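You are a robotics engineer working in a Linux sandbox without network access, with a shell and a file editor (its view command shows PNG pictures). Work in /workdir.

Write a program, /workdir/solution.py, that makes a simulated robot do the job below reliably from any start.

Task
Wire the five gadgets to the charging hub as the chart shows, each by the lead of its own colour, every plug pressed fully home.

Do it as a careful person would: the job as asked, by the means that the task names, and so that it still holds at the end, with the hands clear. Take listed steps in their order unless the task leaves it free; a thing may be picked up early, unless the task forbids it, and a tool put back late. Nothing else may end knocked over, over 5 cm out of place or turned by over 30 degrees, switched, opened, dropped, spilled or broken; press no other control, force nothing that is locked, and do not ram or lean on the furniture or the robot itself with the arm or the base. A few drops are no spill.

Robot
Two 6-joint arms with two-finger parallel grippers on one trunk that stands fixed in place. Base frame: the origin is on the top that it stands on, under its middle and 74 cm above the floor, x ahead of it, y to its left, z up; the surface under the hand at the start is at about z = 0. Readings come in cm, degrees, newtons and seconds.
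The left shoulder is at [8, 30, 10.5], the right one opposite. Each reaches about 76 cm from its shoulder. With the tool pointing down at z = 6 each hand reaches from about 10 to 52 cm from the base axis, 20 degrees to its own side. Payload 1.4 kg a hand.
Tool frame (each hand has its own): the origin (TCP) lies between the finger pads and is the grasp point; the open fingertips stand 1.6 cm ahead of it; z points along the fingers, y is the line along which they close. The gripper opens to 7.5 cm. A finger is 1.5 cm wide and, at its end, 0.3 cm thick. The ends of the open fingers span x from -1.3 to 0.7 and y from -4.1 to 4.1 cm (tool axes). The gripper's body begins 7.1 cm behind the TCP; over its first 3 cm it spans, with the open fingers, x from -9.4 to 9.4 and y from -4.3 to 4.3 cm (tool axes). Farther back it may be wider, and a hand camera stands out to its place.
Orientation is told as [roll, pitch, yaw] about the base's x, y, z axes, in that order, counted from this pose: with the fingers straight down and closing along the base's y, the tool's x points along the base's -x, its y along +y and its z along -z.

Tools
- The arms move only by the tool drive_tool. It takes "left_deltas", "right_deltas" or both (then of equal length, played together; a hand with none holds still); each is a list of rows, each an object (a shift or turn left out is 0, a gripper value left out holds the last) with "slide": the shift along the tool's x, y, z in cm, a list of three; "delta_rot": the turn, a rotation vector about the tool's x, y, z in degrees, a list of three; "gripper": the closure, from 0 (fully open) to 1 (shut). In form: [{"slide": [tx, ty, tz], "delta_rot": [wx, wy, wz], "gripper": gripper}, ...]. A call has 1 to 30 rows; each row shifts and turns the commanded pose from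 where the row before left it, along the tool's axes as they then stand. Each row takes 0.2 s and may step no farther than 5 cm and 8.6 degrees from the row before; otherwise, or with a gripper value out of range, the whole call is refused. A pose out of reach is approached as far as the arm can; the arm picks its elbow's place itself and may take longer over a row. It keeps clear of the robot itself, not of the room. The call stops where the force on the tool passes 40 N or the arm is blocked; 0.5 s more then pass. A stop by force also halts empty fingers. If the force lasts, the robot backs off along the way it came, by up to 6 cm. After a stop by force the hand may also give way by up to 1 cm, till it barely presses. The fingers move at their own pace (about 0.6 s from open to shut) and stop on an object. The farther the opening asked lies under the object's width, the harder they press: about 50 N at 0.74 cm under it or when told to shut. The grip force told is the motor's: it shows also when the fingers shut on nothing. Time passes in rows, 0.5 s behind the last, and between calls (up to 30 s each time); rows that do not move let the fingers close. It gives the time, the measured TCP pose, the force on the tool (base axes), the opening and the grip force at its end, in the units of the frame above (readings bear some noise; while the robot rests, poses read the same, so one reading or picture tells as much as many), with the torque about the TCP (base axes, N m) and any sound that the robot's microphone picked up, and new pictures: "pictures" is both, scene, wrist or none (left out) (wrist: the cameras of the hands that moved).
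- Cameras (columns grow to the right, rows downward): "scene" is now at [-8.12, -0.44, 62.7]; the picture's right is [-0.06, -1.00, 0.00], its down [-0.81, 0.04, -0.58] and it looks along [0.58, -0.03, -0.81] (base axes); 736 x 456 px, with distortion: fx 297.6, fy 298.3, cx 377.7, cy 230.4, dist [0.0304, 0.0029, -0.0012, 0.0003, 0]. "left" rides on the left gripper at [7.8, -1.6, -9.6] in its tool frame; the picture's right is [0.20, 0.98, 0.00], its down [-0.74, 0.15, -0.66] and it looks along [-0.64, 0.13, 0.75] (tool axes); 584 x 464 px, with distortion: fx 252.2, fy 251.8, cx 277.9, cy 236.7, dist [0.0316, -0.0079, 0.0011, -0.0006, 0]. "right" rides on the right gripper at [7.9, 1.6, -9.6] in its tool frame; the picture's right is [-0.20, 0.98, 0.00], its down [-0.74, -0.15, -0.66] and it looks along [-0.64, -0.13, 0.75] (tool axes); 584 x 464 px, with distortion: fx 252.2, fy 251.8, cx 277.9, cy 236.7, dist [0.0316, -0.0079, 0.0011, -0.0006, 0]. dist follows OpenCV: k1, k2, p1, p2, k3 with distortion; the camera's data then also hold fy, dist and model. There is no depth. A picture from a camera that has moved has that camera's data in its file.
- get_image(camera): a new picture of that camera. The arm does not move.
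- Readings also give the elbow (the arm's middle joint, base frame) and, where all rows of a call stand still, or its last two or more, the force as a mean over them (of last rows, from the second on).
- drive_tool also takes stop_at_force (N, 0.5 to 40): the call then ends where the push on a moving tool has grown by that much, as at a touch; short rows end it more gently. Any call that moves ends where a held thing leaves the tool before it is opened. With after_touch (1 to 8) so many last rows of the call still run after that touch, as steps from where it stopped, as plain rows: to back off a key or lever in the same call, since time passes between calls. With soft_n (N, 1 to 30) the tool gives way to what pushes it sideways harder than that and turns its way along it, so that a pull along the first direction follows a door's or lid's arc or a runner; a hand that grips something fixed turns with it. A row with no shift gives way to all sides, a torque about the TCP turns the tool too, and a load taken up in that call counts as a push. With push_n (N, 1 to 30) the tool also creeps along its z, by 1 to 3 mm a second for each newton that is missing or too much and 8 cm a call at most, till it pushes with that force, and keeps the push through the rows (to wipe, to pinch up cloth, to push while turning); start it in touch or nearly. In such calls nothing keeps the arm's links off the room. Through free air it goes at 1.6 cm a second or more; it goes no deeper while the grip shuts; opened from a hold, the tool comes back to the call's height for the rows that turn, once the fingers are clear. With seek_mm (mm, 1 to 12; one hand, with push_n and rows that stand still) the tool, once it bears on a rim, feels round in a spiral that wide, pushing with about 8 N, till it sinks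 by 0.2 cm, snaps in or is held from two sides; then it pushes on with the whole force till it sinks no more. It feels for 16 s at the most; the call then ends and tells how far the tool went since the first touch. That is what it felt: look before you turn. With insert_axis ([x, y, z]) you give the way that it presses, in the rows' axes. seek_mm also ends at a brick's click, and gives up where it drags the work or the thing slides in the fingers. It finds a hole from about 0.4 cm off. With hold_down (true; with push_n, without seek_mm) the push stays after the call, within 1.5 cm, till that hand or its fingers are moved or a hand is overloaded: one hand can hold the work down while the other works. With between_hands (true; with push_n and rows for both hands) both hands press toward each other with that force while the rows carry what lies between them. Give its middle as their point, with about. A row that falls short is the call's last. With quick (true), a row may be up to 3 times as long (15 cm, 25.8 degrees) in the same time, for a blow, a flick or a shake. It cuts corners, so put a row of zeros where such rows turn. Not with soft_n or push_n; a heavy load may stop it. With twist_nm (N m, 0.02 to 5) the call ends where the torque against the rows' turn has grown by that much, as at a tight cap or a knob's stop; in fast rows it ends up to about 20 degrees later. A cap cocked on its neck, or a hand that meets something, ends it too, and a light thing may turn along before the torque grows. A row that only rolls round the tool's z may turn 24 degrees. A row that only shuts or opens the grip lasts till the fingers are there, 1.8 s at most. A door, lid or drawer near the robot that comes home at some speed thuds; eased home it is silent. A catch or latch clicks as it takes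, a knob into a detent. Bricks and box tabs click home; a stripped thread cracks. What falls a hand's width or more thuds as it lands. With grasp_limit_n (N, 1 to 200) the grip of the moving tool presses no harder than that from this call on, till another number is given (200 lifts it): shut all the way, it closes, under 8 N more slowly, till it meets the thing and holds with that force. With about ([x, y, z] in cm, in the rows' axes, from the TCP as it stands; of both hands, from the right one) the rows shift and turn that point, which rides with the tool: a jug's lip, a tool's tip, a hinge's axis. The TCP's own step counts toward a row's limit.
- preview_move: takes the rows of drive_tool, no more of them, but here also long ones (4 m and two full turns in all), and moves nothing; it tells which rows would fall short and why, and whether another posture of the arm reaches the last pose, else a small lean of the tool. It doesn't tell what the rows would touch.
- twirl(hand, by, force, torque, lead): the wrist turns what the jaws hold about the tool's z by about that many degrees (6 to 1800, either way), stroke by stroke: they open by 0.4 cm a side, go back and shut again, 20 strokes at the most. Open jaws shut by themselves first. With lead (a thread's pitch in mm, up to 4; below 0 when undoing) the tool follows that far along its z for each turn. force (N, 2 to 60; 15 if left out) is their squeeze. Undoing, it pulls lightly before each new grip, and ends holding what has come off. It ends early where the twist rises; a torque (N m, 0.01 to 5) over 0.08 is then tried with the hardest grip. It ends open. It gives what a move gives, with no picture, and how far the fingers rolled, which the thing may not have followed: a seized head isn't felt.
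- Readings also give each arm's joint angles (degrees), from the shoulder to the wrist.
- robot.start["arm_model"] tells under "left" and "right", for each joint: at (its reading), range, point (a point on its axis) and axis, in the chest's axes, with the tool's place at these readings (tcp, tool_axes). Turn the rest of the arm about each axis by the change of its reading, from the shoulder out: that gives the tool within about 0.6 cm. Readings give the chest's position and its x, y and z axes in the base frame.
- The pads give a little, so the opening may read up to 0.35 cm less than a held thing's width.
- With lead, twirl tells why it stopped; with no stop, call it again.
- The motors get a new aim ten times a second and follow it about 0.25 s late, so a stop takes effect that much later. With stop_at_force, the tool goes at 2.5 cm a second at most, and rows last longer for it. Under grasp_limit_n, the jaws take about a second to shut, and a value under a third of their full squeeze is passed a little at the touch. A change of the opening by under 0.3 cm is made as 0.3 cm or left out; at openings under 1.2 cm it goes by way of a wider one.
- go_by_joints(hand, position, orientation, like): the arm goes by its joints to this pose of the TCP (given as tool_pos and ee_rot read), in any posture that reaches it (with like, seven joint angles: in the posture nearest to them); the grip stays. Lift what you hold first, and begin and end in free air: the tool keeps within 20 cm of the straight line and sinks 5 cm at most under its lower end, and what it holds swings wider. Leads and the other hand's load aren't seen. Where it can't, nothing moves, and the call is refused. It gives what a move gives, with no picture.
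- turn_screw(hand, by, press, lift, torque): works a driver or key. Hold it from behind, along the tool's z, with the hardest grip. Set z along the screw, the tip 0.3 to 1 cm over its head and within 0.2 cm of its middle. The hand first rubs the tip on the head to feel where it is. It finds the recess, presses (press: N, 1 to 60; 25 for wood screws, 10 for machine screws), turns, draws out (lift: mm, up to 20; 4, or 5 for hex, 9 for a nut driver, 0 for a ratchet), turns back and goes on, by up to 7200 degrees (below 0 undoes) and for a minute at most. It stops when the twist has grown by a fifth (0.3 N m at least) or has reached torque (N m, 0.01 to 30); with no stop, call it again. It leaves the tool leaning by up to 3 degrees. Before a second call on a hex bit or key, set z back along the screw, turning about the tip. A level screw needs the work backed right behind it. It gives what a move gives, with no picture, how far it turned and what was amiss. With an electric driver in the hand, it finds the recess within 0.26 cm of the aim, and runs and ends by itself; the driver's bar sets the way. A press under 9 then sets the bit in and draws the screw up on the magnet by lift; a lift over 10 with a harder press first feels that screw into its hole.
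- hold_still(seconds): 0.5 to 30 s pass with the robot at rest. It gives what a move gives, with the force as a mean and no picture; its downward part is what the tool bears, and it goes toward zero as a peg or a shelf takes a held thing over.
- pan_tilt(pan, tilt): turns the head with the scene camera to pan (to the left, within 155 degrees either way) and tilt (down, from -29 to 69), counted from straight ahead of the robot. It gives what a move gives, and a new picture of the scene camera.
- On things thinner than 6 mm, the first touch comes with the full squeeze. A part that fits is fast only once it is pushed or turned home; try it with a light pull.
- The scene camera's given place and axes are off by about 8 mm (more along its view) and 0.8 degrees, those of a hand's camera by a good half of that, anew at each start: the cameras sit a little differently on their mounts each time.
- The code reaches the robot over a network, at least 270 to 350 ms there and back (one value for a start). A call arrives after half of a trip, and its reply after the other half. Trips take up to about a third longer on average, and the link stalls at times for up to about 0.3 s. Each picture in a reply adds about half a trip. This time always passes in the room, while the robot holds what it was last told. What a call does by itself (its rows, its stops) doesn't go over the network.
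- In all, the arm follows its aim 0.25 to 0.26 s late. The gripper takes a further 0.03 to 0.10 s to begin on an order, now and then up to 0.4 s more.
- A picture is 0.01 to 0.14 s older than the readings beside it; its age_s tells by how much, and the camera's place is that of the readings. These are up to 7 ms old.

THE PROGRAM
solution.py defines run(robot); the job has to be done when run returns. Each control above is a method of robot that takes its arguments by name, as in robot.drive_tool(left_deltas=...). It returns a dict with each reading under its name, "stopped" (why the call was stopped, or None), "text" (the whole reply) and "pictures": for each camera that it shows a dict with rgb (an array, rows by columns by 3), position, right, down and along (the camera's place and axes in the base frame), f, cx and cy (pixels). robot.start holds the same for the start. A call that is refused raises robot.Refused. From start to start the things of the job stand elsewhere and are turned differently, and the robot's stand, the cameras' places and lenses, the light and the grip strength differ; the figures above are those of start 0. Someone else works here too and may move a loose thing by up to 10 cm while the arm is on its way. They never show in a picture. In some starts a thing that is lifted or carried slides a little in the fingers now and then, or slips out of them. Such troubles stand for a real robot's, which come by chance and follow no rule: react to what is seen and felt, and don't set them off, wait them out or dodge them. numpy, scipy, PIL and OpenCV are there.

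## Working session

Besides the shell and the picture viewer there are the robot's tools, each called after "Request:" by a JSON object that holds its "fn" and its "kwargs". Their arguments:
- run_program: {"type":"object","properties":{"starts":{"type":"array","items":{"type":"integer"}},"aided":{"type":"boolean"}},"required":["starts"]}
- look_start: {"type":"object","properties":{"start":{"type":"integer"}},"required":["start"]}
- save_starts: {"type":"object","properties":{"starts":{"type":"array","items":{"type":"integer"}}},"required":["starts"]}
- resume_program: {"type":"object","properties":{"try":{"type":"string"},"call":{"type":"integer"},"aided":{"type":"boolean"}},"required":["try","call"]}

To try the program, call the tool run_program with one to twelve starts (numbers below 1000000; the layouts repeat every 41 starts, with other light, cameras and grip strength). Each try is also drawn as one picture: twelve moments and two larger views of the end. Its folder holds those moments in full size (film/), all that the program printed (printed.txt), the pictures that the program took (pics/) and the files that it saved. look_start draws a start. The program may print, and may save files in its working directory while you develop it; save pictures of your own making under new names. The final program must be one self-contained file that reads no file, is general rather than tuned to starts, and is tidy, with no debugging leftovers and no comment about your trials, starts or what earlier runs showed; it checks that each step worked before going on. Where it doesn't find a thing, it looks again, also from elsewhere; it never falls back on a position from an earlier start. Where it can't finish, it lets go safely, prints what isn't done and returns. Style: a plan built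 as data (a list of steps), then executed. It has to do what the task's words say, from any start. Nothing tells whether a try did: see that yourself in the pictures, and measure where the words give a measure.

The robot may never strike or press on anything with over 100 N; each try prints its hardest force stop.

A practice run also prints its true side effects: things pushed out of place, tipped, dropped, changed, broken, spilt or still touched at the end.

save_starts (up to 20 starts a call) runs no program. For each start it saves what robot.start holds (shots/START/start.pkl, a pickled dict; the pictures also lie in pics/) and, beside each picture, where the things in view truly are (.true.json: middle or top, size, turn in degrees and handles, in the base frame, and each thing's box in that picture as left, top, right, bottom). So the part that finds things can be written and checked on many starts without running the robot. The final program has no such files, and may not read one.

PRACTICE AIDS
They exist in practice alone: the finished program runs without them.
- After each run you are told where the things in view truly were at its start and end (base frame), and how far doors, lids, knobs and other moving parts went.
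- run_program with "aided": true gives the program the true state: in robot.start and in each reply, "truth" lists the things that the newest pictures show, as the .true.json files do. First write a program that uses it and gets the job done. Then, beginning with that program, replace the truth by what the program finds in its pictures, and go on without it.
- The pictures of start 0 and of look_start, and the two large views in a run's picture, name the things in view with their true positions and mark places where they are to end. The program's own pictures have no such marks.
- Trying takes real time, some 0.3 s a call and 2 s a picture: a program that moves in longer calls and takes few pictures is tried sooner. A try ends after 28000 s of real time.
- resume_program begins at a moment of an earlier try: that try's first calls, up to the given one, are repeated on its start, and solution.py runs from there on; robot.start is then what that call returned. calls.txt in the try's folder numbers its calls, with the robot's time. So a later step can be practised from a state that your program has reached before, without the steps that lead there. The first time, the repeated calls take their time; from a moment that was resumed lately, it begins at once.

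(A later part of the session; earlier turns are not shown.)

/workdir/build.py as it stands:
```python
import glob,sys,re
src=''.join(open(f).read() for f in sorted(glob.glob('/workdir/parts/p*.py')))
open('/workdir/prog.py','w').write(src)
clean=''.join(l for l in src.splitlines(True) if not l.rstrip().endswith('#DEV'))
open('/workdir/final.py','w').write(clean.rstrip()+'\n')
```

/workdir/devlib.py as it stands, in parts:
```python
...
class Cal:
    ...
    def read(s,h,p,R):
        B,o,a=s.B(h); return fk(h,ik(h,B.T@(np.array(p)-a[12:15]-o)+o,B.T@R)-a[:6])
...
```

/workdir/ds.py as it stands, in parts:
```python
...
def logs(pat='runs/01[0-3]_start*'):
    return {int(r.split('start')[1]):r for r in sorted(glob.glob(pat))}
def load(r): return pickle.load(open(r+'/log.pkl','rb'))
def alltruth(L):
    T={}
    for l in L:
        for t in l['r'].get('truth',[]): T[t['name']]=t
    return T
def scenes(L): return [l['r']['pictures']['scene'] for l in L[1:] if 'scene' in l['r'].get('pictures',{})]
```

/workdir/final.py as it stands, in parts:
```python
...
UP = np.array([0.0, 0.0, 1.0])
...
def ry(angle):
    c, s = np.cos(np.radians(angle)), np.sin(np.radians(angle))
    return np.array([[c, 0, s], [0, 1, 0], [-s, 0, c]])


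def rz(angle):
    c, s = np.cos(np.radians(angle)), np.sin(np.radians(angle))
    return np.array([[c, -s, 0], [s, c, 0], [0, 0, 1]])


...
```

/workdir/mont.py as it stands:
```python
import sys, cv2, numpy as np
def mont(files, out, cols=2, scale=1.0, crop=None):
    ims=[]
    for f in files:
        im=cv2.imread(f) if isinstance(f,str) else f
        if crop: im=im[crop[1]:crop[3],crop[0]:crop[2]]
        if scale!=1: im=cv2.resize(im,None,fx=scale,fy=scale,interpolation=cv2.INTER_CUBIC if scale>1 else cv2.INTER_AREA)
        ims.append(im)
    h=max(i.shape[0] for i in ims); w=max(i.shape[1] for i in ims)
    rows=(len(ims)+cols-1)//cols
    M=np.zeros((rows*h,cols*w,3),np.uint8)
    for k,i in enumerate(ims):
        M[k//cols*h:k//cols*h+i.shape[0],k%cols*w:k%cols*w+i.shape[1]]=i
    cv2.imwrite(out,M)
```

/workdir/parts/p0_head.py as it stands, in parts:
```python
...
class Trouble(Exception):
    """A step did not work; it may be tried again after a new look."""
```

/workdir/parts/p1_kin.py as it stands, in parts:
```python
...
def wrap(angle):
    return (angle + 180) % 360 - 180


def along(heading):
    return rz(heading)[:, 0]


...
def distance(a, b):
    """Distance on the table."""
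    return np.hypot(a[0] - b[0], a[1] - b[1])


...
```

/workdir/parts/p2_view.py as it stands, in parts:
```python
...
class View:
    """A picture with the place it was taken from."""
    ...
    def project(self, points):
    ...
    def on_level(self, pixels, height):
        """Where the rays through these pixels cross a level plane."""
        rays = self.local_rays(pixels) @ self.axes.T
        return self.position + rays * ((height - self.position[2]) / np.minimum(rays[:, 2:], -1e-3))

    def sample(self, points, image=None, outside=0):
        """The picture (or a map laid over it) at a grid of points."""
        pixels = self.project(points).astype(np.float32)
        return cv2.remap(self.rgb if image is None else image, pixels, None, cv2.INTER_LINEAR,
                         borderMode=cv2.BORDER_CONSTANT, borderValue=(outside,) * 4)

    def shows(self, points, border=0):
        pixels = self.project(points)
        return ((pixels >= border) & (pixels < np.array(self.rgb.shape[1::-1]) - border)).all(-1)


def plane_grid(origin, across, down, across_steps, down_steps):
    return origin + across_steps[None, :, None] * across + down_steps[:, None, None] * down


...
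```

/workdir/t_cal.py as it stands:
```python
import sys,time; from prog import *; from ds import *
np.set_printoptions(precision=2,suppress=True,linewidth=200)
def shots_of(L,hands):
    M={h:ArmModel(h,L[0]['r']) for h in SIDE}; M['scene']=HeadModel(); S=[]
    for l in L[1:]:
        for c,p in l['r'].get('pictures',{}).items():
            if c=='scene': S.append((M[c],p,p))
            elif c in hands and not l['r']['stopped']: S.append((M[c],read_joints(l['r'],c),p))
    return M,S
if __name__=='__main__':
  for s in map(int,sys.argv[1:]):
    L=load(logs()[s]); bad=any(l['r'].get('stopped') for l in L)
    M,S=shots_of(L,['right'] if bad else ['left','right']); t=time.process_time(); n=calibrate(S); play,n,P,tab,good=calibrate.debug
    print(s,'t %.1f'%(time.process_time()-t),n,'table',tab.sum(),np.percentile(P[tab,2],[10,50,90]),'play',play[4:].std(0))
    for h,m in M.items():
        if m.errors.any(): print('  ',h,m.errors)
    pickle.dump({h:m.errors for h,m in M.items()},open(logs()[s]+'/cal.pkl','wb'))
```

View /workdir/v/a.png

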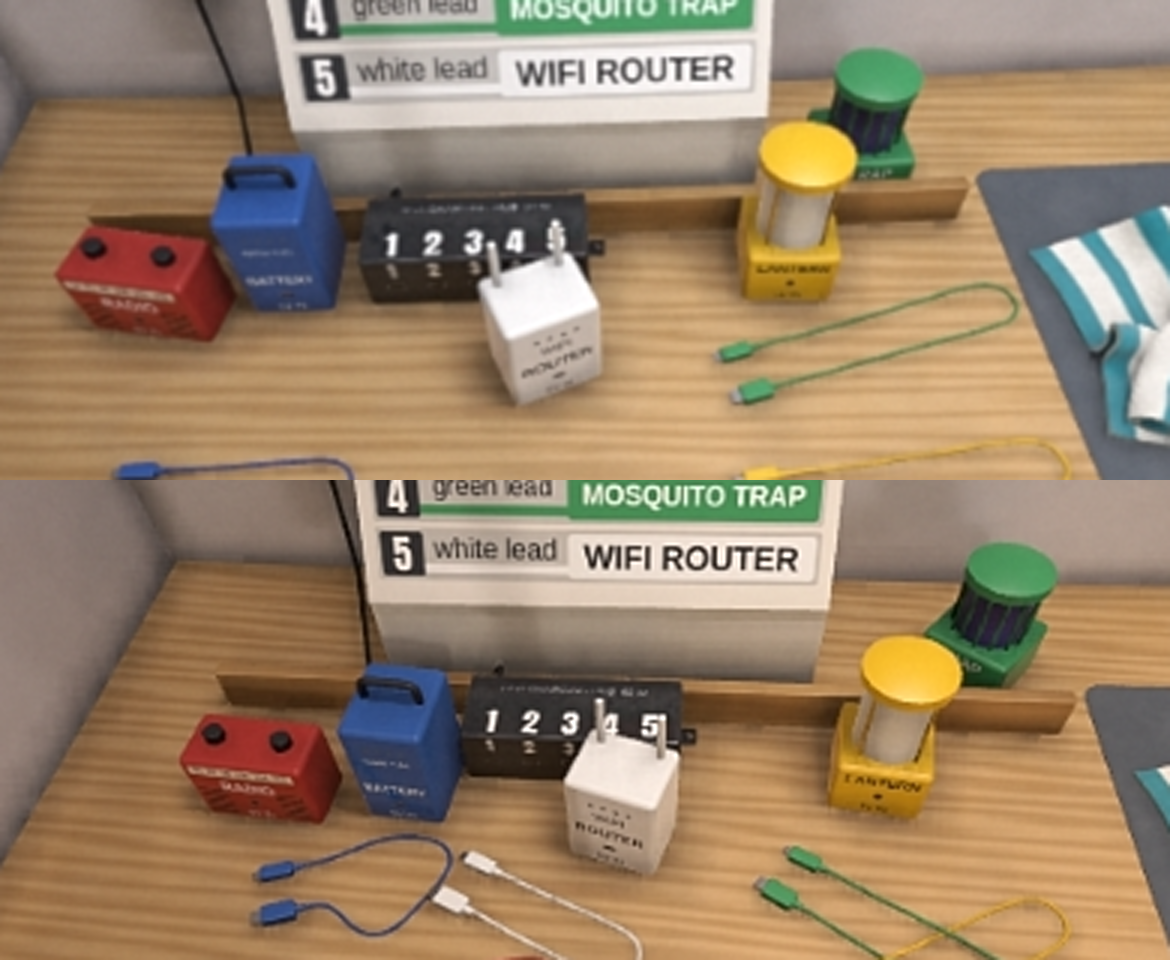

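```bash
cd /workdir && cat > parts/p3_things.py <<'E'

# ---------------------------------------------------------------- the things and how they look

def block(x0, x1, width, z0, z1):
    return np.array(list(itertools.product((x0, x1), (-width / 2, width / 2), (z0, z1))), float)


def drum(radius, z0, z1):
    return np.array([radius * along(a) + z * UP for a in range(0, 360, 30) for z in (z0, z1)])


@dataclass(frozen=True)
class Body:
    """A thing with sockets.  Its x runs from the face, through its middle, to its back."""
    name: str
    colour: str
    depth: float
    width: float
    height: float
    solids: tuple  # the parts that have its colour
    lettering: tuple  # (text, y, z, width, height, ink) on the face; ink is +1 if light, -1 if dark
    socket: str
    grip: tuple = ()  # (height of the TCP, tilt, thickness between the fingers, headings to try)


@dataclass(frozen=True)
class PlugShape:
    """A plug.  Its x runs toward the metal tip and is 0 at the front of the handle."""
    width: float
    height: float
    length: float
    tip: float
    tip_width: float


SOCKET_HEIGHT = 2.8
PORT_OFFSETS = {1: 7.2, 2: 3.6, 3: 0.0, 4: -3.6, 5: -7.2}
RAIL_HEIGHT = 4.0
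ACROSS, FROM_FRONT = (90, -90), (0, 15, -15, 30, -30, 45, -45, 60, -60, 75, -75, 90, -90)

HUB = Body("hub", "dark", 7.8, 19.6, 5.8, (block(-3.9, 3.9, 19.6, 0, 5.8),),
           tuple((str(n), y, 4.8, 0.6 if n == 1 else 0.95, 1.65, 1) for n, y in PORT_OFFSETS.items()), "wide")
GADGETS = {body.colour: body for body in (
    Body("pocket radio", "red", 6.0, 11.0, 8.5, (block(-3, 3, 11, 0, 7.5),),
         (("RADIO", 0, 4.68, 4.83, 1.12, 1), ("5V IN", 0, 1.17, 2.4, 0.75, 1)), "round", (5.8, 0, 6.0, ACROSS)),
    Body("battery pack", "blue", 8.5, 7.2, 13.8, (block(-4.25, 4.25, 7.2, 0, 11.2),),
         (("BATTERY", 0, 4.68, 5.55, 0.92, 1), ("40000 mAh", 0, 8.17, 4.2, 0.62, 0.7), ("5V IN", 0, 1.17, 2.4, 0.75, 1)),
         "flat", (13.3, 0, 1.0, ACROSS)),
    Body("wifi router", "white", 6.5, 8.0, 14.5, (block(-3.25, 3.25, 8, 0, 9.7),),
         (("ROUTER", 0, 4.67, 6.08, 1.08, -1), ("WIFI", 0, 6.67, 2.62, 0.92, -0.7), ("5V IN", 0, 1.17, 2.4, 0.75, -0.7)),
         "flat", (8.8, 0, 6.5, ACROSS)),
    Body("emergency lantern", "yellow", 8.2, 8.2, 15.0, (block(-4.1, 4.1, 8.2, 0, 5.8), drum(4.0, 13.4, 14.6)),
         (("LANTERN", 0, 4.66, 6.25, 0.92, -1), ("5V IN", 0, 1.17, 2.4, 0.75, -0.7)), "round", (8.0, 58, 5.0, FROM_FRONT)),
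    Body("mosquito trap", "green", 8.8, 8.8, 13.5, (block(-4.4, 4.4, 8.8, 0, 5.8), drum(4.0, 12.3, 13.5)),
         (("TRAP", 0, 4.67, 4.35, 1.15, 1), ("5V IN", 0, 1.17, 2.4, 0.75, 1)), "flat", (7.8, 58, 6.2, FROM_FRONT)))}
PLUGS = {"wide": PlugShape(1.8, 1.0, 2.7, 0.9, 1.2),
         "flat": PlugShape(1.4, 0.9, 2.7, 0.7, 0.8),
         "round": PlugShape(1.2, 1.1, 2.7, 1.0, 0.55)}

# Colours as multiples of the table's own colour, which cancels the light and the camera's cast.
TINTS = {"red": (0.8, 0.33, 0.44), "blue": (0.28, 0.55, 1.35), "green": (0.45, 1.05, 0.97),
         "yellow": (1.3, 1.3, 0.55), "white": (1.2, 1.42, 1.92)}


def placed(points, pose):
    return points @ rz(pose[2]).T + [pose[0], pose[1], 0]


def ramp(value, low, high):
    return np.clip((value - low) / (high - low), 0, 1)


def colour_shares(view, centre, radius):
    """For each colour, how much of it every pixel holds.  The table round the centre is the reference."""
    steps = np.linspace(-radius, radius, 50)
    grid = plane_grid(np.array([centre[0], centre[1], 0]), along(0), along(90), steps, steps)
    table = view.sample(grid)[view.shows(grid, 2)].astype(np.float32)
    table = table[(table[:, 0] > 1.2 * table[:, 2]) & (table[:, 1] > 1.08 * table[:, 2]) & (table[:, 0] > 50)]
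    if len(table) < 30:
        raise Trouble("the table is not in the picture")
    relative = view.rgb / np.median(table, axis=0)
    light = relative.mean(2)
    chroma = (relative - light[..., None]) / (light[..., None] + 0.03)
    shares = {}
    for colour, tint in TINTS.items():
        direction = np.array(tint, np.float32) / np.float32(np.mean(tint)) - 1
        size = np.linalg.norm(direction)
        toward = chroma @ (direction / size)
        aside = np.sqrt(np.maximum((chroma ** 2).sum(2) - toward ** 2, 0))
        shares[colour] = ramp(toward - 1.7 * np.maximum(aside - 0.04, 0), 0, size) * ramp(light, 0.12, 0.25)
    shares["grey"] = shares["white"] * (1 - ramp(shares["blue"], 0.5, 0.75))
    shares["white"] = shares["grey"] * ramp(relative[..., 0], 0.45, 0.75)
    shares["dark"] = (1 - ramp(light, 0.45, 0.6)) * (1 - np.max([shares[c] for c in TINTS if c != "white"], 0))
    return shares


def evidence(shares, colour):
    """+1 where a pixel has the colour, -1 where it shows bare table, 0 where something else may hide it."""
    other = np.max([share for name, share in shares.items() if name not in (colour, "grey")], 0)
    own = shares[colour]
    return (own - (1 - own) * (1 - ramp(other, 0.45, 0.8))).astype(np.float32)


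def covered(view, solids, grow=0):
    """The pixels that these convex solids cover."""
    mask = np.zeros(view.rgb.shape[:2], np.uint8)
    for solid in solids:
        pixels = view.project(solid)
        pixels = pixels[pixels[:, 0] > -999]
        if len(pixels) > 2:
            cv2.fillConvexPoly(mask, cv2.convexHull(np.round(pixels).astype(np.int32)), 1)
    return cv2.dilate(mask, np.ones((2 * grow + 1,) * 2, np.uint8)) > 0


class Outline:
    """Sums a map over the outline of a convex solid, smoothly in the solid's place."""

    STEPS = (np.arange(24) + 0.5) / 24

    def __init__(self, view, values):
        self.view = view
        self.rows = np.cumsum(values, 1, dtype=np.float32) - values / 2

    def total(self, solid):
        corners = cv2.convexHull(self.view.project(solid).astype(np.float32))[:, 0]
        edges = np.roll(corners, -1, 0) - corners
        points = (corners[:, None] + edges[:, None] * self.STEPS[:, None]).astype(np.float32)
        sums = cv2.remap(self.rows, points, None, cv2.INTER_LINEAR, borderMode=cv2.BORDER_REPLICATE)
        return float(sums.mean(1) @ edges[:, 1])


def best_fit(score, start, steps, rounds=120):
    start = np.array(start, float)
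    result = minimize(lambda x: -score(x), start, method="Nelder-Mead",
                      options={"initial_simplex": np.vstack([start, start + np.diag(steps)]), "maxfev": rounds})
    return result.x, -result.fun


def fit_outlines(parts, pose, steps):
    """The pose on the table at which the parts, each (Outline, solid), cover most of their colours."""
    return best_fit(lambda p: sum(outline.total(placed(solid, p)) for outline, solid in parts), pose, steps)


def area(view, solid):
    return cv2.contourArea(cv2.convexHull(view.project(solid).astype(np.float32)))


def find_body(view, values, body, x_range, y_range):
    """The pose of the hub or a gadget in a head view, or None."""
    xs, ys = np.arange(*x_range), np.arange(*y_range)
    inner = np.vstack([solid.mean(0) + (solid - solid.mean(0)) * k for solid in body.solids for k in (0.4, 0.8)])
    score = np.mean([view.sample(plane_grid(point, along(0), along(90), xs, ys), values) for point in inner], 0)
    row, column = np.unravel_index(score.argmax(), score.shape)
    outline = Outline(view, values)
    parts = [(outline, solid) for solid in body.solids]
    if body is HUB:
        place, total = best_fit(lambda p: outline.total(placed(body.solids[0], (*p, 0))), (xs[column], ys[row]), (1, 1))
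        pose = np.r_[place, 0.0]
    else:
        pose, total = max((fit_outlines(parts, (xs[column], ys[row], h), (1, 1, 8)) for h in (-25, 0, 25)),
                          key=lambda fit: fit[1])
        if abs(body.depth - body.width) < 0.5:
            pose[2] = (pose[2] + 45) % 90 - 45
    return pose if total > 0.25 * sum(area(view, placed(solid, pose)) for solid in body.solids) else None


def plug_solids(shape):
    """Handle, metal tip and the stub of the lead, for a plug that lies on the table."""
    middle = shape.height / 2
    return (block(-shape.length, 0, shape.width - 0.1, 0.08, shape.height - 0.03),
            block(0.15, shape.tip, shape.tip_width, middle - 0.2, middle + 0.2),
            block(-shape.length - 1.8, -shape.length - 0.5, 0.5, middle - 0.2, middle + 0.2))


def plug_kernel(cell):
    """Answers to a plug's handle in a map from above: filled, bare around it, a lead behind it."""
    steps = np.arange(-round(4 / cell), round(4 / cell) + 1) * cell
    x, y = np.meshgrid(steps, abs(steps))
    handle = (abs(x) < 1.25) & (y < 0.55)
    beside = (abs(x) < 2.4) & (y > 1.3) & (y < 1.9)
    ahead = (x > 2.4) & (x < 3.4) & (y < 0.6)
    lead = (x < -1.8) & (x > -3.8) & (y < 0.3)
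    return sum(weight * part / part.sum() for weight, part in ((1, handle), (-0.6, beside), (-0.3, ahead), (0.15, lead)))


@dataclass
class Sighting:
    """A plug as one picture shows it."""
    pose: np.ndarray
    kind: str
    fill: float  # how well the outline is filled, up to 1
    wideness: float  # above 0 if the wide plug's outline fits better than the small one's


def find_plugs(view, shares, colour, hidden, x_range, y_range, cell, count):
    """The likeliest plugs of one colour that lie on the table, best first."""
    own = np.where(hidden, 0, shares[colour]).astype(np.float32)
    xs, ys = np.arange(*x_range, cell), np.arange(*y_range, cell)
    above = view.sample(plane_grid(0.6 * UP, along(0), along(90), xs, ys), own)
    kernel = plug_kernel(cell).astype(np.float32)
    middle = (len(kernel) - 1) / 2
    headings = np.arange(0, 360, 15)
    scores = np.array([cv2.filter2D(above, -1, cv2.warpAffine(
        kernel, cv2.getRotationMatrix2D((middle, middle), -float(h), 1), kernel.shape)) for h in headings])
    best = scores.max(0)
    coloured = Outline(view, np.where(hidden, -0.3, 2 * own - 1).astype(np.float32))
    metal = Outline(view, (shares["grey"] - 0.4 - (own if colour != "white" else 0)).astype(np.float32))
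    found = []
    for _ in range(count):
        row, column = np.unravel_index(best.argmax(), best.shape)
        if best[row, column] < 0.3:
            break
        cv2.circle(best, (int(column), int(row)), int(1.5 / cell), 0, -1)
        fits = {}
        for kind in ("wide", GADGETS[colour].socket):
            parts = list(zip((coloured, metal, coloured), plug_solids(PLUGS[kind])))
            first = headings[scores[:, row, column].argmax()]
            fits[kind] = max((fit_outlines(parts, (*([xs[column], ys[row]] + 1.35 * along(h)[:2]), h), (0.3, 0.3, 8))
                              for h in (first, first + 180)), key=lambda fit: fit[1])
        wide, small = fits.values()
        kind = max(fits, key=lambda k: fits[k][1])
        pose, total = fits[kind]
        size = area(view, placed(plug_solids(PLUGS[kind])[0], pose))
        middle_point = pose[:2] - 1.35 * along(pose[2])[:2]
        if all(distance(middle_point, s.pose[:2] - 1.35 * along(s.pose[2])[:2]) > 1.0 for s in found):
            found.append(Sighting(np.array([*pose[:2], wrap(pose[2])]), kind, total / size, (wide[1] - small[1]) / size))
    return sorted(found, key=lambda sighting: -sighting.fill)


def find_wall(view, shares, hub):
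    """The y at which the table ends on the left, or at which the view does."""
    ys = np.arange(hub[1] + 25, hub[1] + 70, 0.5)
    grid = plane_grid(np.zeros(3), along(90), along(0), ys, np.arange(15.0, 70))
    bare = (view.sample(grid, np.max(list(shares.values()), 0).astype(np.float32), outside=1) < 0.2).mean(0)
    return ys[bare > 0.2].max() if (bare > 0.2).any() else ys[0]


def read_chart(view, shares, hub):
    """The port of each colour: the chart has one row a port, each with a bar in the lead's colour."""
    ys, rises = np.arange(40, -40, -0.25), np.arange(55, -5, -0.25)
    grid = plane_grid(np.array([hub[0] + HUB.depth, hub[1], 0]), along(90), ry(30) @ UP, ys, rises)
    bars = {}
    for colour in ("red", "blue", "green", "yellow"):
        mask = (view.sample(grid, shares[colour].astype(np.float32)) > 0.5).astype(np.uint8)
        mask = cv2.morphologyEx(cv2.morphologyEx(mask, cv2.MORPH_CLOSE, np.ones((5, 13))), cv2.MORPH_OPEN, np.ones((8, 50)))
        _, _, boxes, centres = cv2.connectedComponentsWithStats(mask)
        if len(boxes) < 2:
            return None
        k = 1 + boxes[1:, cv2.CC_STAT_AREA].argmax()
        bars[colour] = centres[k, 1], boxes[k, cv2.CC_STAT_LEFT]
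    order = sorted(bars, key=bars.get)
    rows = np.array([bars[colour][0] for colour in order])
    gaps = np.diff(rows)
    if gaps.max() > 1.5 * gaps.min():
        order.insert(gaps.argmax() + 1, "white")
    else:  # the white row is the first or the last: it is where one more dark number tag stands
        dark = cv2.blur(view.sample(grid, shares["dark"].astype(np.float32)), (10, 10))
        left = int(np.median([bar[1] for bar in bars.values()]))
        first = max(left - 90, 0)
        column = first + dark[rows.astype(int), first:left].min(0).argmax()
        above, below = np.clip([rows[0] - gaps[0], rows[-1] + gaps[-1]], 0, len(dark) - 1).astype(int)
        order.insert(0 if dark[above, column] > dark[below, column] else 4, "white")
    return {colour: port for port, colour in enumerate(order, 1)}


def body_hull(body, pose):
    return placed(block(-body.depth / 2, body.depth / 2, body.width, 0, body.height), pose)


def rail_x(hub):
    return hub[0] + HUB.depth / 2


def find_gadget(view, shares, colour, hub):
    values = evidence(shares, colour)
    rail = block(rail_x(hub), rail_x(hub) + 1, 100, 0, RAIL_HEIGHT) + [0, hub[1], 0]
    values[covered(view, [rail]) & (values < 0)] = 0
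    rows, columns = np.mgrid[:values.shape[0], :values.shape[1]]
    floor = view.on_level(np.c_[columns.ravel(), rows.ravel()], 0).reshape(*values.shape, 3)
    if colour == "white":  # the chart's stand and the walls are white as well
        values[(floor[..., 0] > rail_x(hub) + 4) | (abs(floor[..., 1] - hub[1]) > 46)] = 0
    return find_body(view, values, GADGETS[colour], (hub[0] - 24, hub[0] + (5 if colour == "white" else 22)),
                     (hub[1] - 56, hub[1] + 48))

E
python3 build.py && cat > t_sur.py <<'E'
from t_cal import *
from mont import mont
def draw(im,v,solids,col,k):
    for s in solids: cv2.polylines(im,[np.round((cv2.convexHull(v.project(s).astype(np.float32))+.5)*k*16-8).astype(np.int32)],True,col,1,cv2.LINE_AA,4)
NAME={b.name:c for c,b in GADGETS.items()}
ims=[]
for s,r in logs().items():
    if len(sys.argv)>1 and str(s) not in sys.argv[1:]: continue
    L=load(r); T=alltruth(L); S=scenes(L); v=View(S[-1]); t0=time.process_time()
    c=v.on_level([v.lens[:2,2]],0)[0]; sh=colour_shares(v,c,25)
    hub=find_body(v,evidence(sh,'dark'),HUB,(35,60),(-25,65)); wall=find_wall(v,sh,hub)
    vc=View(S[0]); ch=read_chart(vc,colour_shares(vc,c,25),hub)
    k=2; im=cv2.resize(np.ascontiguousarray(v.rgb[...,::-1]),None,fx=k,fy=k,interpolation=cv2.INTER_CUBIC)
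    draw(im,v,[placed(HUB.solids[0],hub)],(0,255,255),k); G={}; out=[]
    for col,b in GADGETS.items():
        G[col]=p=find_gadget(v,sh,col,hub)
        if p is None: out.append(col+' MISSING'); continue
        draw(im,v,[placed(x,p) for x in b.solids],(255,0,255),k)
        if b.name in T: out.append(f"{col}{np.round(p-[*T[b.name]['centre'][:2],T[b.name]['yaw']+90],1)}")
    print(s,hub[:2],'wall %.1f'%(wall-hub[1]),ch and ''.join(c[0] for c in ch),*out)
    out=[]; E=[]
    for col in GADGETS:
        hid=covered(v,[body_hull(GADGETS[col],G[col])],1) if G[col] is not None else np.zeros(v.rgb.shape[:2],bool)
        F=find_plugs(v,sh,col,hid,(5,rail_x(hub)-2),(hub[1]-55,wall-1),.25,4)
        for f in F[:2]: draw(im,v,[placed(x,f.pose) for x in plug_solids(PLUGS[f.kind])[:2]],(0,0,0) if f.kind=='wide' else(255,255,255),k)
        for kind,n in(('wide',col+' wide plug'),(GADGETS[col].socket,col+' small plug')):
            if n not in T: continue
            t=T[n]; h=t['yaw']+90; p=np.array(t['centre'][:2])+along(h)[:2]*(t['size'][2]/2-PLUGS[kind].tip)
            i=np.argmin([distance(f.pose,p) for f in F]); f=F[i]; e=np.r_[f.pose[:2]-p,wrap(f.pose[2]-h)]; E.append([*e,f.fill])
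            if i>1 or distance(f.pose,p)>2.5 or abs(e[2])>12 or f.kind!=kind: out.append(f'{n}#{i}{np.round(e,1)}{f.kind} {f.fill:.2f} {f.wideness:.2f};')
        if len(F)>2 and F[2].fill>.2: out.append(f'{col} third {F[2].fill:.2f};')
    print('    ',np.median(E,0),np.min(E,0)[3].round(2),*out,'t %.1f'%(time.process_time()-t0))
    u=v.project(np.array([35,hub[1],0.]))*k; x0=int(np.clip(u[0]-370,0,im.shape[1]-740)); y0=int(np.clip(u[1]-230,0,im.shape[0]-460)); ims.append(im[y0:y0+460,x0:x0+740])
mont(ims[:4],'v/a.png',2)
E
python3 t_sur.py
```

```text
41 [46.7   5.34] wall 48.0 byrgw red[ 0.2 -0.9  3.1] yellow[-1.1 -0.2 -0.5] green MISSING
     [-0.41 -0.33 -1.79  0.46] -0.06 red wide plug#0[ 0.2 -0.4 -1. ]round 0.50 -0.12; blue wide plug#0[ 0.2 -0.2 -2. ]flat 0.63 -0.06; white wide plug#2[-0.4 -0.4 -0.8]wide 0.98 0.10; white small plug#3[-0.4 -0.3 -2.8]flat 0.90 -0.06; white third 0.98; yellow wide plug#1[-0.8 -0.3  0.6]round 0.16 -0.00; green wide plug#2[-0.6 -0.3 -2.4]flat 0.46 -0.13; green small plug#2[-4.9 -1.2 -2.4]flat 0.46 -0.13; green third 0.46; t 3.4
42 [48.7  47.21] wall 51.5 byrgw red MISSING white[1.8 3.6 4.3]
     [ 0.55  3.21 -0.27  0.48] 0.35 red wide plug#2[-0.2  3.8  2.6]round 0.46 -0.00; red small plug#2[-4.4  5.3  2.6]round 0.46 -0.00; red third 0.46; blue wide plug#0[ 1.4  5.2 -4.9]wide 0.49 0.01; blue small plug#1[1.5 5.7 1.6]flat 0.47 -0.01; white wide plug#0[ 0.7  3.1 -0.6]wide 0.97 0.12; white small plug#1[ 0.8  3.3 -1.1]flat 0.94 -0.01; green wide plug#0[ 1.2  2.4 -0.3]flat 0.67 -0.08; green small plug#0[-2.7  0.4 -0.3]flat 0.67 -0.08; t 3.3Traceback (most recent call last):
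  File "/workdir/t_sur.py", line 11, in <module>
    hub=find_body(v,evidence(sh,'dark'),HUB,(35,60),(-25,65)); wall=find_wall(v,sh,hub)
                                                                    ~~~~~~~~~^^^^^^^^^^
  File "/workdir/prog.py", line 613, in find_wall
    ys = np.arange(hub[1] + 25, hub[1] + 70, 0.5)
                   ~~~^^^
TypeError: 'NoneType' object is not subscriptable
```

```bash
cd /workdir && cat > t2.py <<'E'
from t_cal import *
from mont import mont
ims=[]
for s in map(int,sys.argv[1:]):
    v=View(scenes(load(logs()[s]))[-1]); c=v.on_level([v.lens[:2,2]],0)[0]; sh=colour_shares(v,c,25)
    col=dict(red=(0,0,255),blue=(255,80,0),green=(0,255,0),yellow=(0,255,255),white=(255,255,255),dark=(130,0,130))
    im=np.clip(sum(sh[k][...,None]*np.array(col[k]) for k in col),0,255).astype(np.uint8); ims.append(im[90:340,130:600])
mont(ims,'v/a.png',2,1.5)
E
python3 t2.py 41 43 44 48
```

```text
(no output)
```

View /workdir/v/a.png

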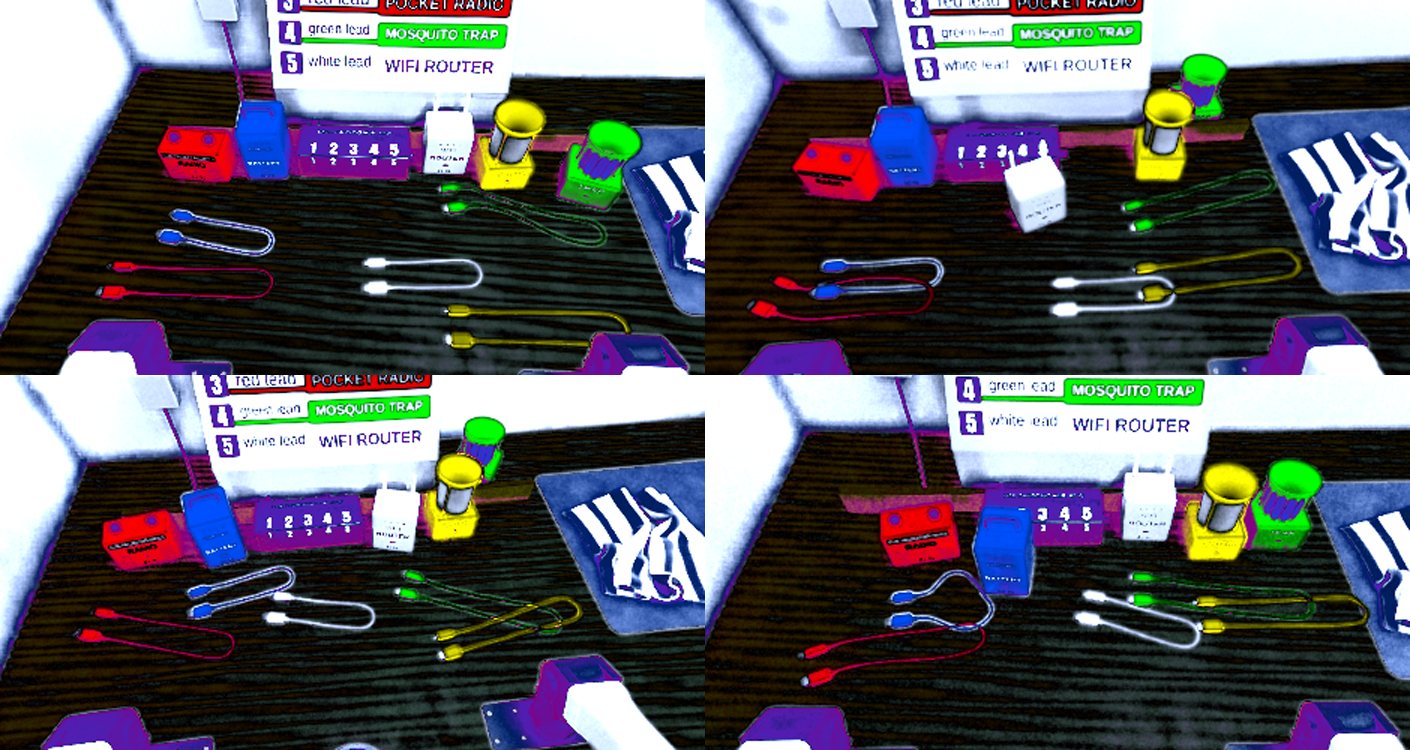

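```bash
cd /workdir && python3 - <<'E'
s=open('parts/p3_things.py').read()
a=s.index('def colour_shares'); b=s.index('def covered')
s=s[:a]+'''def shares_against(relative):
    light = relative.mean(2)
    chroma = (relative - light[..., None]) / (light[..., None] + 0.03)
    shares = {}
    for colour, tint in TINTS.items():
        direction = np.array(tint, np.float32) / np.float32(np.mean(tint)) - 1
        size = np.linalg.norm(direction)
        toward = chroma @ (direction / size)
        aside = np.sqrt(np.maximum((chroma ** 2).sum(2) - toward ** 2, 0))
        shares[colour] = ramp(toward - 1.7 * np.maximum(aside - 0.04, 0), 0, size) * ramp(light, 0.12, 0.25)
    strong = np.max([shares[colour] for colour in TINTS if colour != "white"], 0)
    shares["grey"] = shares["white"] * (1 - ramp(shares["blue"], 0.5, 0.75))
    shares["white"] = shares["grey"] * ramp(relative[..., 0], 0.45, 0.75)
    shares["bright white"] = shares["grey"] * ramp(relative[..., 0], 0.85, 1.05)
    shares["dark"] = (1 - ramp(light, 0.45, 0.6)) * (1 - ramp(strong, 0.3, 0.6))
    return {name: share.astype(np.float32) for name, share in shares.items()}


def colour_shares(view, centre, radius):
    """For each colour, how much of it every pixel holds.  The table round the centre is the reference."""
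    steps = np.linspace(-radius, radius, 50)
    grid = plane_grid(np.array([centre[0], centre[1], 0]), along(0), along(90), steps, steps)
    table = view.sample(grid)[view.shows(grid, 2)].astype(np.float32)
    table = table[(table[:, 0] > 1.2 * table[:, 2]) & (table[:, 1] > 1.08 * table[:, 2]) & (table[:, 0] > 50)]
    if len(table) < 30:
        raise Trouble("the table is not in the picture")
    relative = view.rgb / np.median(table, axis=0)
    bare = cv2.erode((np.max(list(shares_against(relative).values()), 0) < 0.3).astype(np.float32), np.ones((5, 5)))
    nearby = (cv2.GaussianBlur(relative * bare[..., None], (0, 0), 14) + 0.05) / (
        cv2.GaussianBlur(bare, (0, 0), 14)[..., None] + 0.05)
    return shares_against(relative / nearby)


def evidence(shares, colour):
    """+1 where a pixel has the colour, -1 where it shows bare table, 0 where something else may hide it."""
    other = np.max([shares[name] for name in (*TINTS, "dark") if name != colour], 0)
    own = ramp(shares[colour], 0.3, 0.7) if colour in ("white", "blue") else ramp(shares[colour], 0.2, 0.55)
    return own - (1 - own) * (1 - ramp(other, 0.35, 0.7))


'''+s[b:]
a=s.index('@dataclass\nclass Sighting'); b=s.index('def find_wall')
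s=s[:a]+'''@dataclass
class Sighting:
    """A plug as one picture shows it."""
    pose: np.ndarray
    quality: float  # about 1 for a clear plug with a lead behind it
    breadth: float  # the width of its handle

    @property
    def middle(self):
        return self.pose[:2] - 1.35 * along(self.pose[2])[:2]


def lead_behind(view, own, middle, heading):
    """How plainly a lead runs back from a handle with this middle and heading."""
    steps = np.arange(0.6, 2.9, 0.25)
    lines = np.array([[middle - 1.9 * along(heading) - step * along(heading + bend) + rise * step * UP for step in steps]
                      for bend in range(-30, 31, 6) for rise in (-0.1, 0.2)])
    return np.sort(view.sample(lines, own), 1)[:, :6].mean(1).max()


def find_plugs(view, shares, colour, shape, hidden, x_range, y_range, cell, count):
    """The likeliest plugs of one colour that lie on the table, best first."""
    own = np.where(hidden, np.float32(0), shares[colour])
    xs, ys = np.arange(*x_range, cell), np.arange(*y_range, cell)
    above = view.sample(plane_grid(0.6 * UP, along(0), along(90), xs, ys),
                        np.minimum(own, shares["bright white"]) if colour == "white" else own)
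    kernel = plug_kernel(cell).astype(np.float32)
    centre = (len(kernel) - 1) / 2
    headings = np.arange(0, 180, 15)
    scores = np.array([cv2.filter2D(above, -1, cv2.warpAffine(
        kernel, cv2.getRotationMatrix2D((centre, centre), -float(h), 1), kernel.shape)) for h in headings])
    best = scores.max(0)
    metal = Outline(view, shares["grey"] - 0.4 - (own if colour != "white" else 0))
    handle, tip = plug_solids(shape)
    found = []
    for _ in range(count):
        row, column = np.unravel_index(best.argmax(), best.shape)
        strength = best[row, column]
        if strength < 0.2:
            break
        cv2.circle(best, (int(column), int(row)), int(1.5 / cell), 0, -1)
        middle = np.array([xs[column], ys[row], 0.5])
        heading = headings[scores[:, row, column].argmax()]
        heading = max((heading, heading + 180), key=lambda h: lead_behind(view, own, middle, h))
        level = max(np.percentile(view.sample(plane_grid(
            middle, along(heading), along(heading + 90), np.linspace(-1, 1, 9), np.linspace(-0.4, 0.4, 5)), own), 50), 0.3)
        filled = np.minimum(own / level, 1)
        coloured = Outline(view, np.where(hidden, -0.3, 2 * filled - 1))
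        pose, total = fit_outlines([(coloured, handle), (metal, tip)],
                                   (*(middle + 1.35 * along(heading))[:2], heading), (0.3, 0.3, 8))
        middle = placed(np.array([-1.35, 0, 0.5]), pose)
        section = view.sample(plane_grid(middle, along(pose[2]), along(pose[2] + 90),
                                         np.linspace(-0.8, 0.8, 9), np.arange(-1.6, 1.65, 0.1)), own / level)
        quality = (min(total / area(view, placed(handle, pose)) / 0.6, 1) * min(strength / 0.4, 1)
                   * (0.5 + 0.5 * min(lead_behind(view, own, middle, pose[2]) / 0.2, 1)))
        sighting = Sighting(np.array([*pose[:2], wrap(pose[2])]), quality, 0.1 * np.median(section.sum(0)) * level ** 0.5)
        if all(distance(sighting.middle, other.middle) > 1.1 for other in found):
            found.append(sighting)
    return sorted(found, key=lambda sighting: -sighting.quality)


'''+s[b:]
a=s.index('def plug_solids'); b=s.index('@dataclass\nclass Sighting')
s=s[:a]+'''def plug_solids(shape):
    """Handle and metal tip of a plug that lies on the table."""
    middle = shape.height / 2
    return (block(-shape.length, 0, shape.width - 0.1, 0.08, shape.height - 0.03),
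            block(0.15, shape.tip, shape.tip_width, middle - 0.2, middle + 0.2))


def plug_kernel(cell):
    """Answers to a plug's handle in a map from above: filled, and bare on either side."""
    steps = np.arange(-round(3 / cell), round(3 / cell) + 1) * cell
    x, y = np.meshgrid(abs(steps), abs(steps))
    handle = (x < 1.3) & (y < 0.6)
    beside = (x < 2.2) & (y > 1.3) & (y < 1.9)
    return handle / handle.sum() - 0.8 * beside / beside.sum()


'''+s[b:]
s=s.replace("np.max(list(shares.values()), 0).astype(np.float32), outside=1) < 0.2","np.max(list(shares.values()), 0), outside=1) < 0.3").replace(".astype(np.float32)) > 0.5)",") > 0.35)").replace('shares["dark"].astype(np.float32)','shares["dark"]')
open('parts/p3_things.py','w').write(s)
s=open('t_sur.py').read()
s=s.replace("find_plugs(v,sh,col,hid,","find_plugs(v,sh,col,PLUGS['flat'],hid,").replace("PLUGS[f.kind])[:2]],(0,0,0) if f.kind=='wide' else(255,255,255),k)","PLUGS['flat'])],(0,0,0),k)").replace("f.fill","f.quality")
s=s.replace("""            if i>1 or distance(f.pose,p)>2.5 or abs(e[2])>12 or f.kind!=kind: out.append(f'{n}#{i}{np.round(e,1)}{f.kind} {f.quality:.2f} {f.wideness:.2f};')""",
"""            if i>1 or distance(f.pose,p)>6 or abs(e[2])>12 or (f.breadth>F[1-i].breadth*1.1)!=(kind=='wide'): out.append(f'{n}#{i}{np.round(e,1)} {f.quality:.2f} {f.breadth:.2f};')""")
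open('t_sur.py','w').write(s)
E
python3 build.py; python3 t_sur.py
```

```text
41 [47.    4.11] wall 49.0 bwyrg red[ 0.2 -0.7  1.5] yellow[-1.3 -0.2  0.9]Traceback (most recent call last):
  File "/workdir/t_sur.py", line 31, in <module>
    if len(F)>2 and F[2].fill>.2: out.append(f'{col} third {F[2].fill:.2f};')
                    ^^^^^^^^^
AttributeError: 'Sighting' object has no attribute 'fill'
```

```bash
cd /workdir && sed -i 's/F\[2\].fill/F[2].quality/g' t_sur.py && sed -i 's/mask = (view.sample(grid, shares\[colour\]) > 0.35)/mask = (view.sample(grid, evidence(shares, colour)) > 0.5)/' parts/p3_things.py && python3 build.py; python3 t_sur.py
```

```text
41 [47.    4.11] wall 49.0 byrgw red[ 0.2 -0.7  1.5] yellow[-1.3 -0.2  0.9]
     [-0.43 -0.35 -0.25  1.  ] 0.36 white wide plug#1[-0.4 -0.3  1.1] 1.00 2.21; white small plug#2[-0.5 -0.4  1.3] 1.00 1.91; white third 1.00; t 2.1
42 [48.83 47.38] wall 51.5 byrgw red MISSING white[1.7 3.4 1.8]
     [0.33 2.32 0.85 1.  ] 0.75 red wide plug#2[-0.2  3.8  5.4] 0.96 1.80; red small plug#3[ 0.2  4.  -2.9] 0.75 1.29; red third 0.96; blue wide plug#1[   3.2   -0.2 -179.2] 0.99 1.53; blue small plug#1[  -0.5    2.3 -179.2] 0.99 1.53; white third 1.00; green small plug#0[-2.7  0.3  2.9] 1.00 1.97; t 2.0
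43 [48.18 11.08] wall 48.0 bygwr red[ 0.7  0.2 -1.4] blue[ 0.5  0.1 -0.6] yellow[-0.6 -0.4 -0.8]
     [-0.45  0.03 -1.47  1.  ] 0.55 white third 0.50; t 2.1
44 [49.83  5.67] wall 48.5 bygwr yellow[ 2.1 -0.2  3.4]
     [ 2.1   0.13 -1.59  1.  ] 0.58 white wide plug#0[1.9 0.1 1.8] 1.00 2.29; white third 0.50; yellow small plug#0[-1.7 -0.8 -2.7] 1.00 2.08; t 2.0
45 [46.04  4.46] wall 48.5 byrgw red[-0.7 -0.2  1.6]
     [-1.01  0.22 -1.52  1.  ] 0.5 white wide plug#1[-0.9  0.3 -2.6] 1.00 2.10; white third 1.00; t 2.0
46 [51.81 45.23] wall 50.0 wbyrg white[ 3.   0.8 -0.3] yellow[ 2.6 -0.1 -1. ]
     [1.76 0.14 1.05 1.  ] 0.73 blue small plug#0[-1.9 -0.9  4.8] 1.00 2.52; white third 1.00; green small plug#0[-2.2  0.1  0.5] 1.00 2.06; t 1.9
47 [46.81  7.82] wall 47.5 byrgw blue[-0.9 -2.1 -0.1]
     [-0.92 -1.9  -1.01  0.95] 0.49 white wide plug#1[-1.  -1.8  1.4] 1.00 2.00; white small plug#2[-1.1 -2.  -0.9] 1.00 1.77; white third 1.00; t 2.2
48 [47.9  2.3] wall 52.0 byrgw red[1.  0.6 2.6]
     [ 0.75  0.55 -2.09  1.  ] 0.6 white wide plug#1[ 0.8  0.5 -2.5] 1.00 2.23; white small plug#3[ 0.8  0.6 -1.9] 1.00 1.85; white third 1.00; t 2.1
49 [47.17  5.34] wall 48.5 bygwr red[-0.   0.4 -0.8]
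     [0.06 0.61 0.49 1.  ] 0.79 white wide plug#1[0.1 0.6 0.9] 1.00 2.37; white small plug#2[-0.1  0.6  3.4] 1.00 2.04; white third 1.00; t 2.0
50 [47.94  6.56] wall 47.0 byrgw yellow[-0.2  0.7  6. ]
     [ 0.23  0.19 -1.08  1.  ] 0.61 white third 0.50; t 2.2
51 [46.74  4.7 ] wall 48.0 byrgw red[-0.6  0.1 -6.8]
     [-0.46  0.06 -0.12  0.99] 0.55 white wide plug#1[-0.4  0.1 -1. ] 1.00 2.11; white small plug#2[-0.5  0.1  0.4] 1.00 1.86; white third 1.00; t 2.4
52 [47.41 26.49] wall 49.5 None blue[0.2 2.3 2.2] green[0.1 1.8 2. ]
     [-0.39  1.73  2.03  1.  ] 0.38 t 2.0
```

```bash
cd /workdir && cat > t2.py <<'E'
from t_cal import *
from mont import mont
ims=[]
for s,hub in((43,(48.2,11)),(46,(51.8,45.2)),(49,(47.2,5.3)),(52,(47.4,26.5))):
    v=View(scenes(load(logs()[s]))[0]); sh=colour_shares(v,(35,hub[1]),25)
    ys, rises = np.arange(40, -40, -0.25), np.arange(55, -5, -0.25)
    grid = plane_grid(np.array([hub[0] + HUB.depth, hub[1], 0]), along(90), ry(30) @ UP, ys, rises)
    col=dict(red=(0,0,255),blue=(255,80,0),green=(0,255,0),yellow=(0,255,255),dark=(130,0,130))
    im=np.clip(sum(sh[k][...,None]*np.array(col[k]) for k in col),0,255).astype(np.uint8); ims+=[v.sample(grid)[...,::-1],v.sample(grid,im)]
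mont(ims,'v/b.png',4)
E
python3 t2.py; python3 t_sur.py 42 44 46 48 >/dev/null
```

```text
(no output)
```

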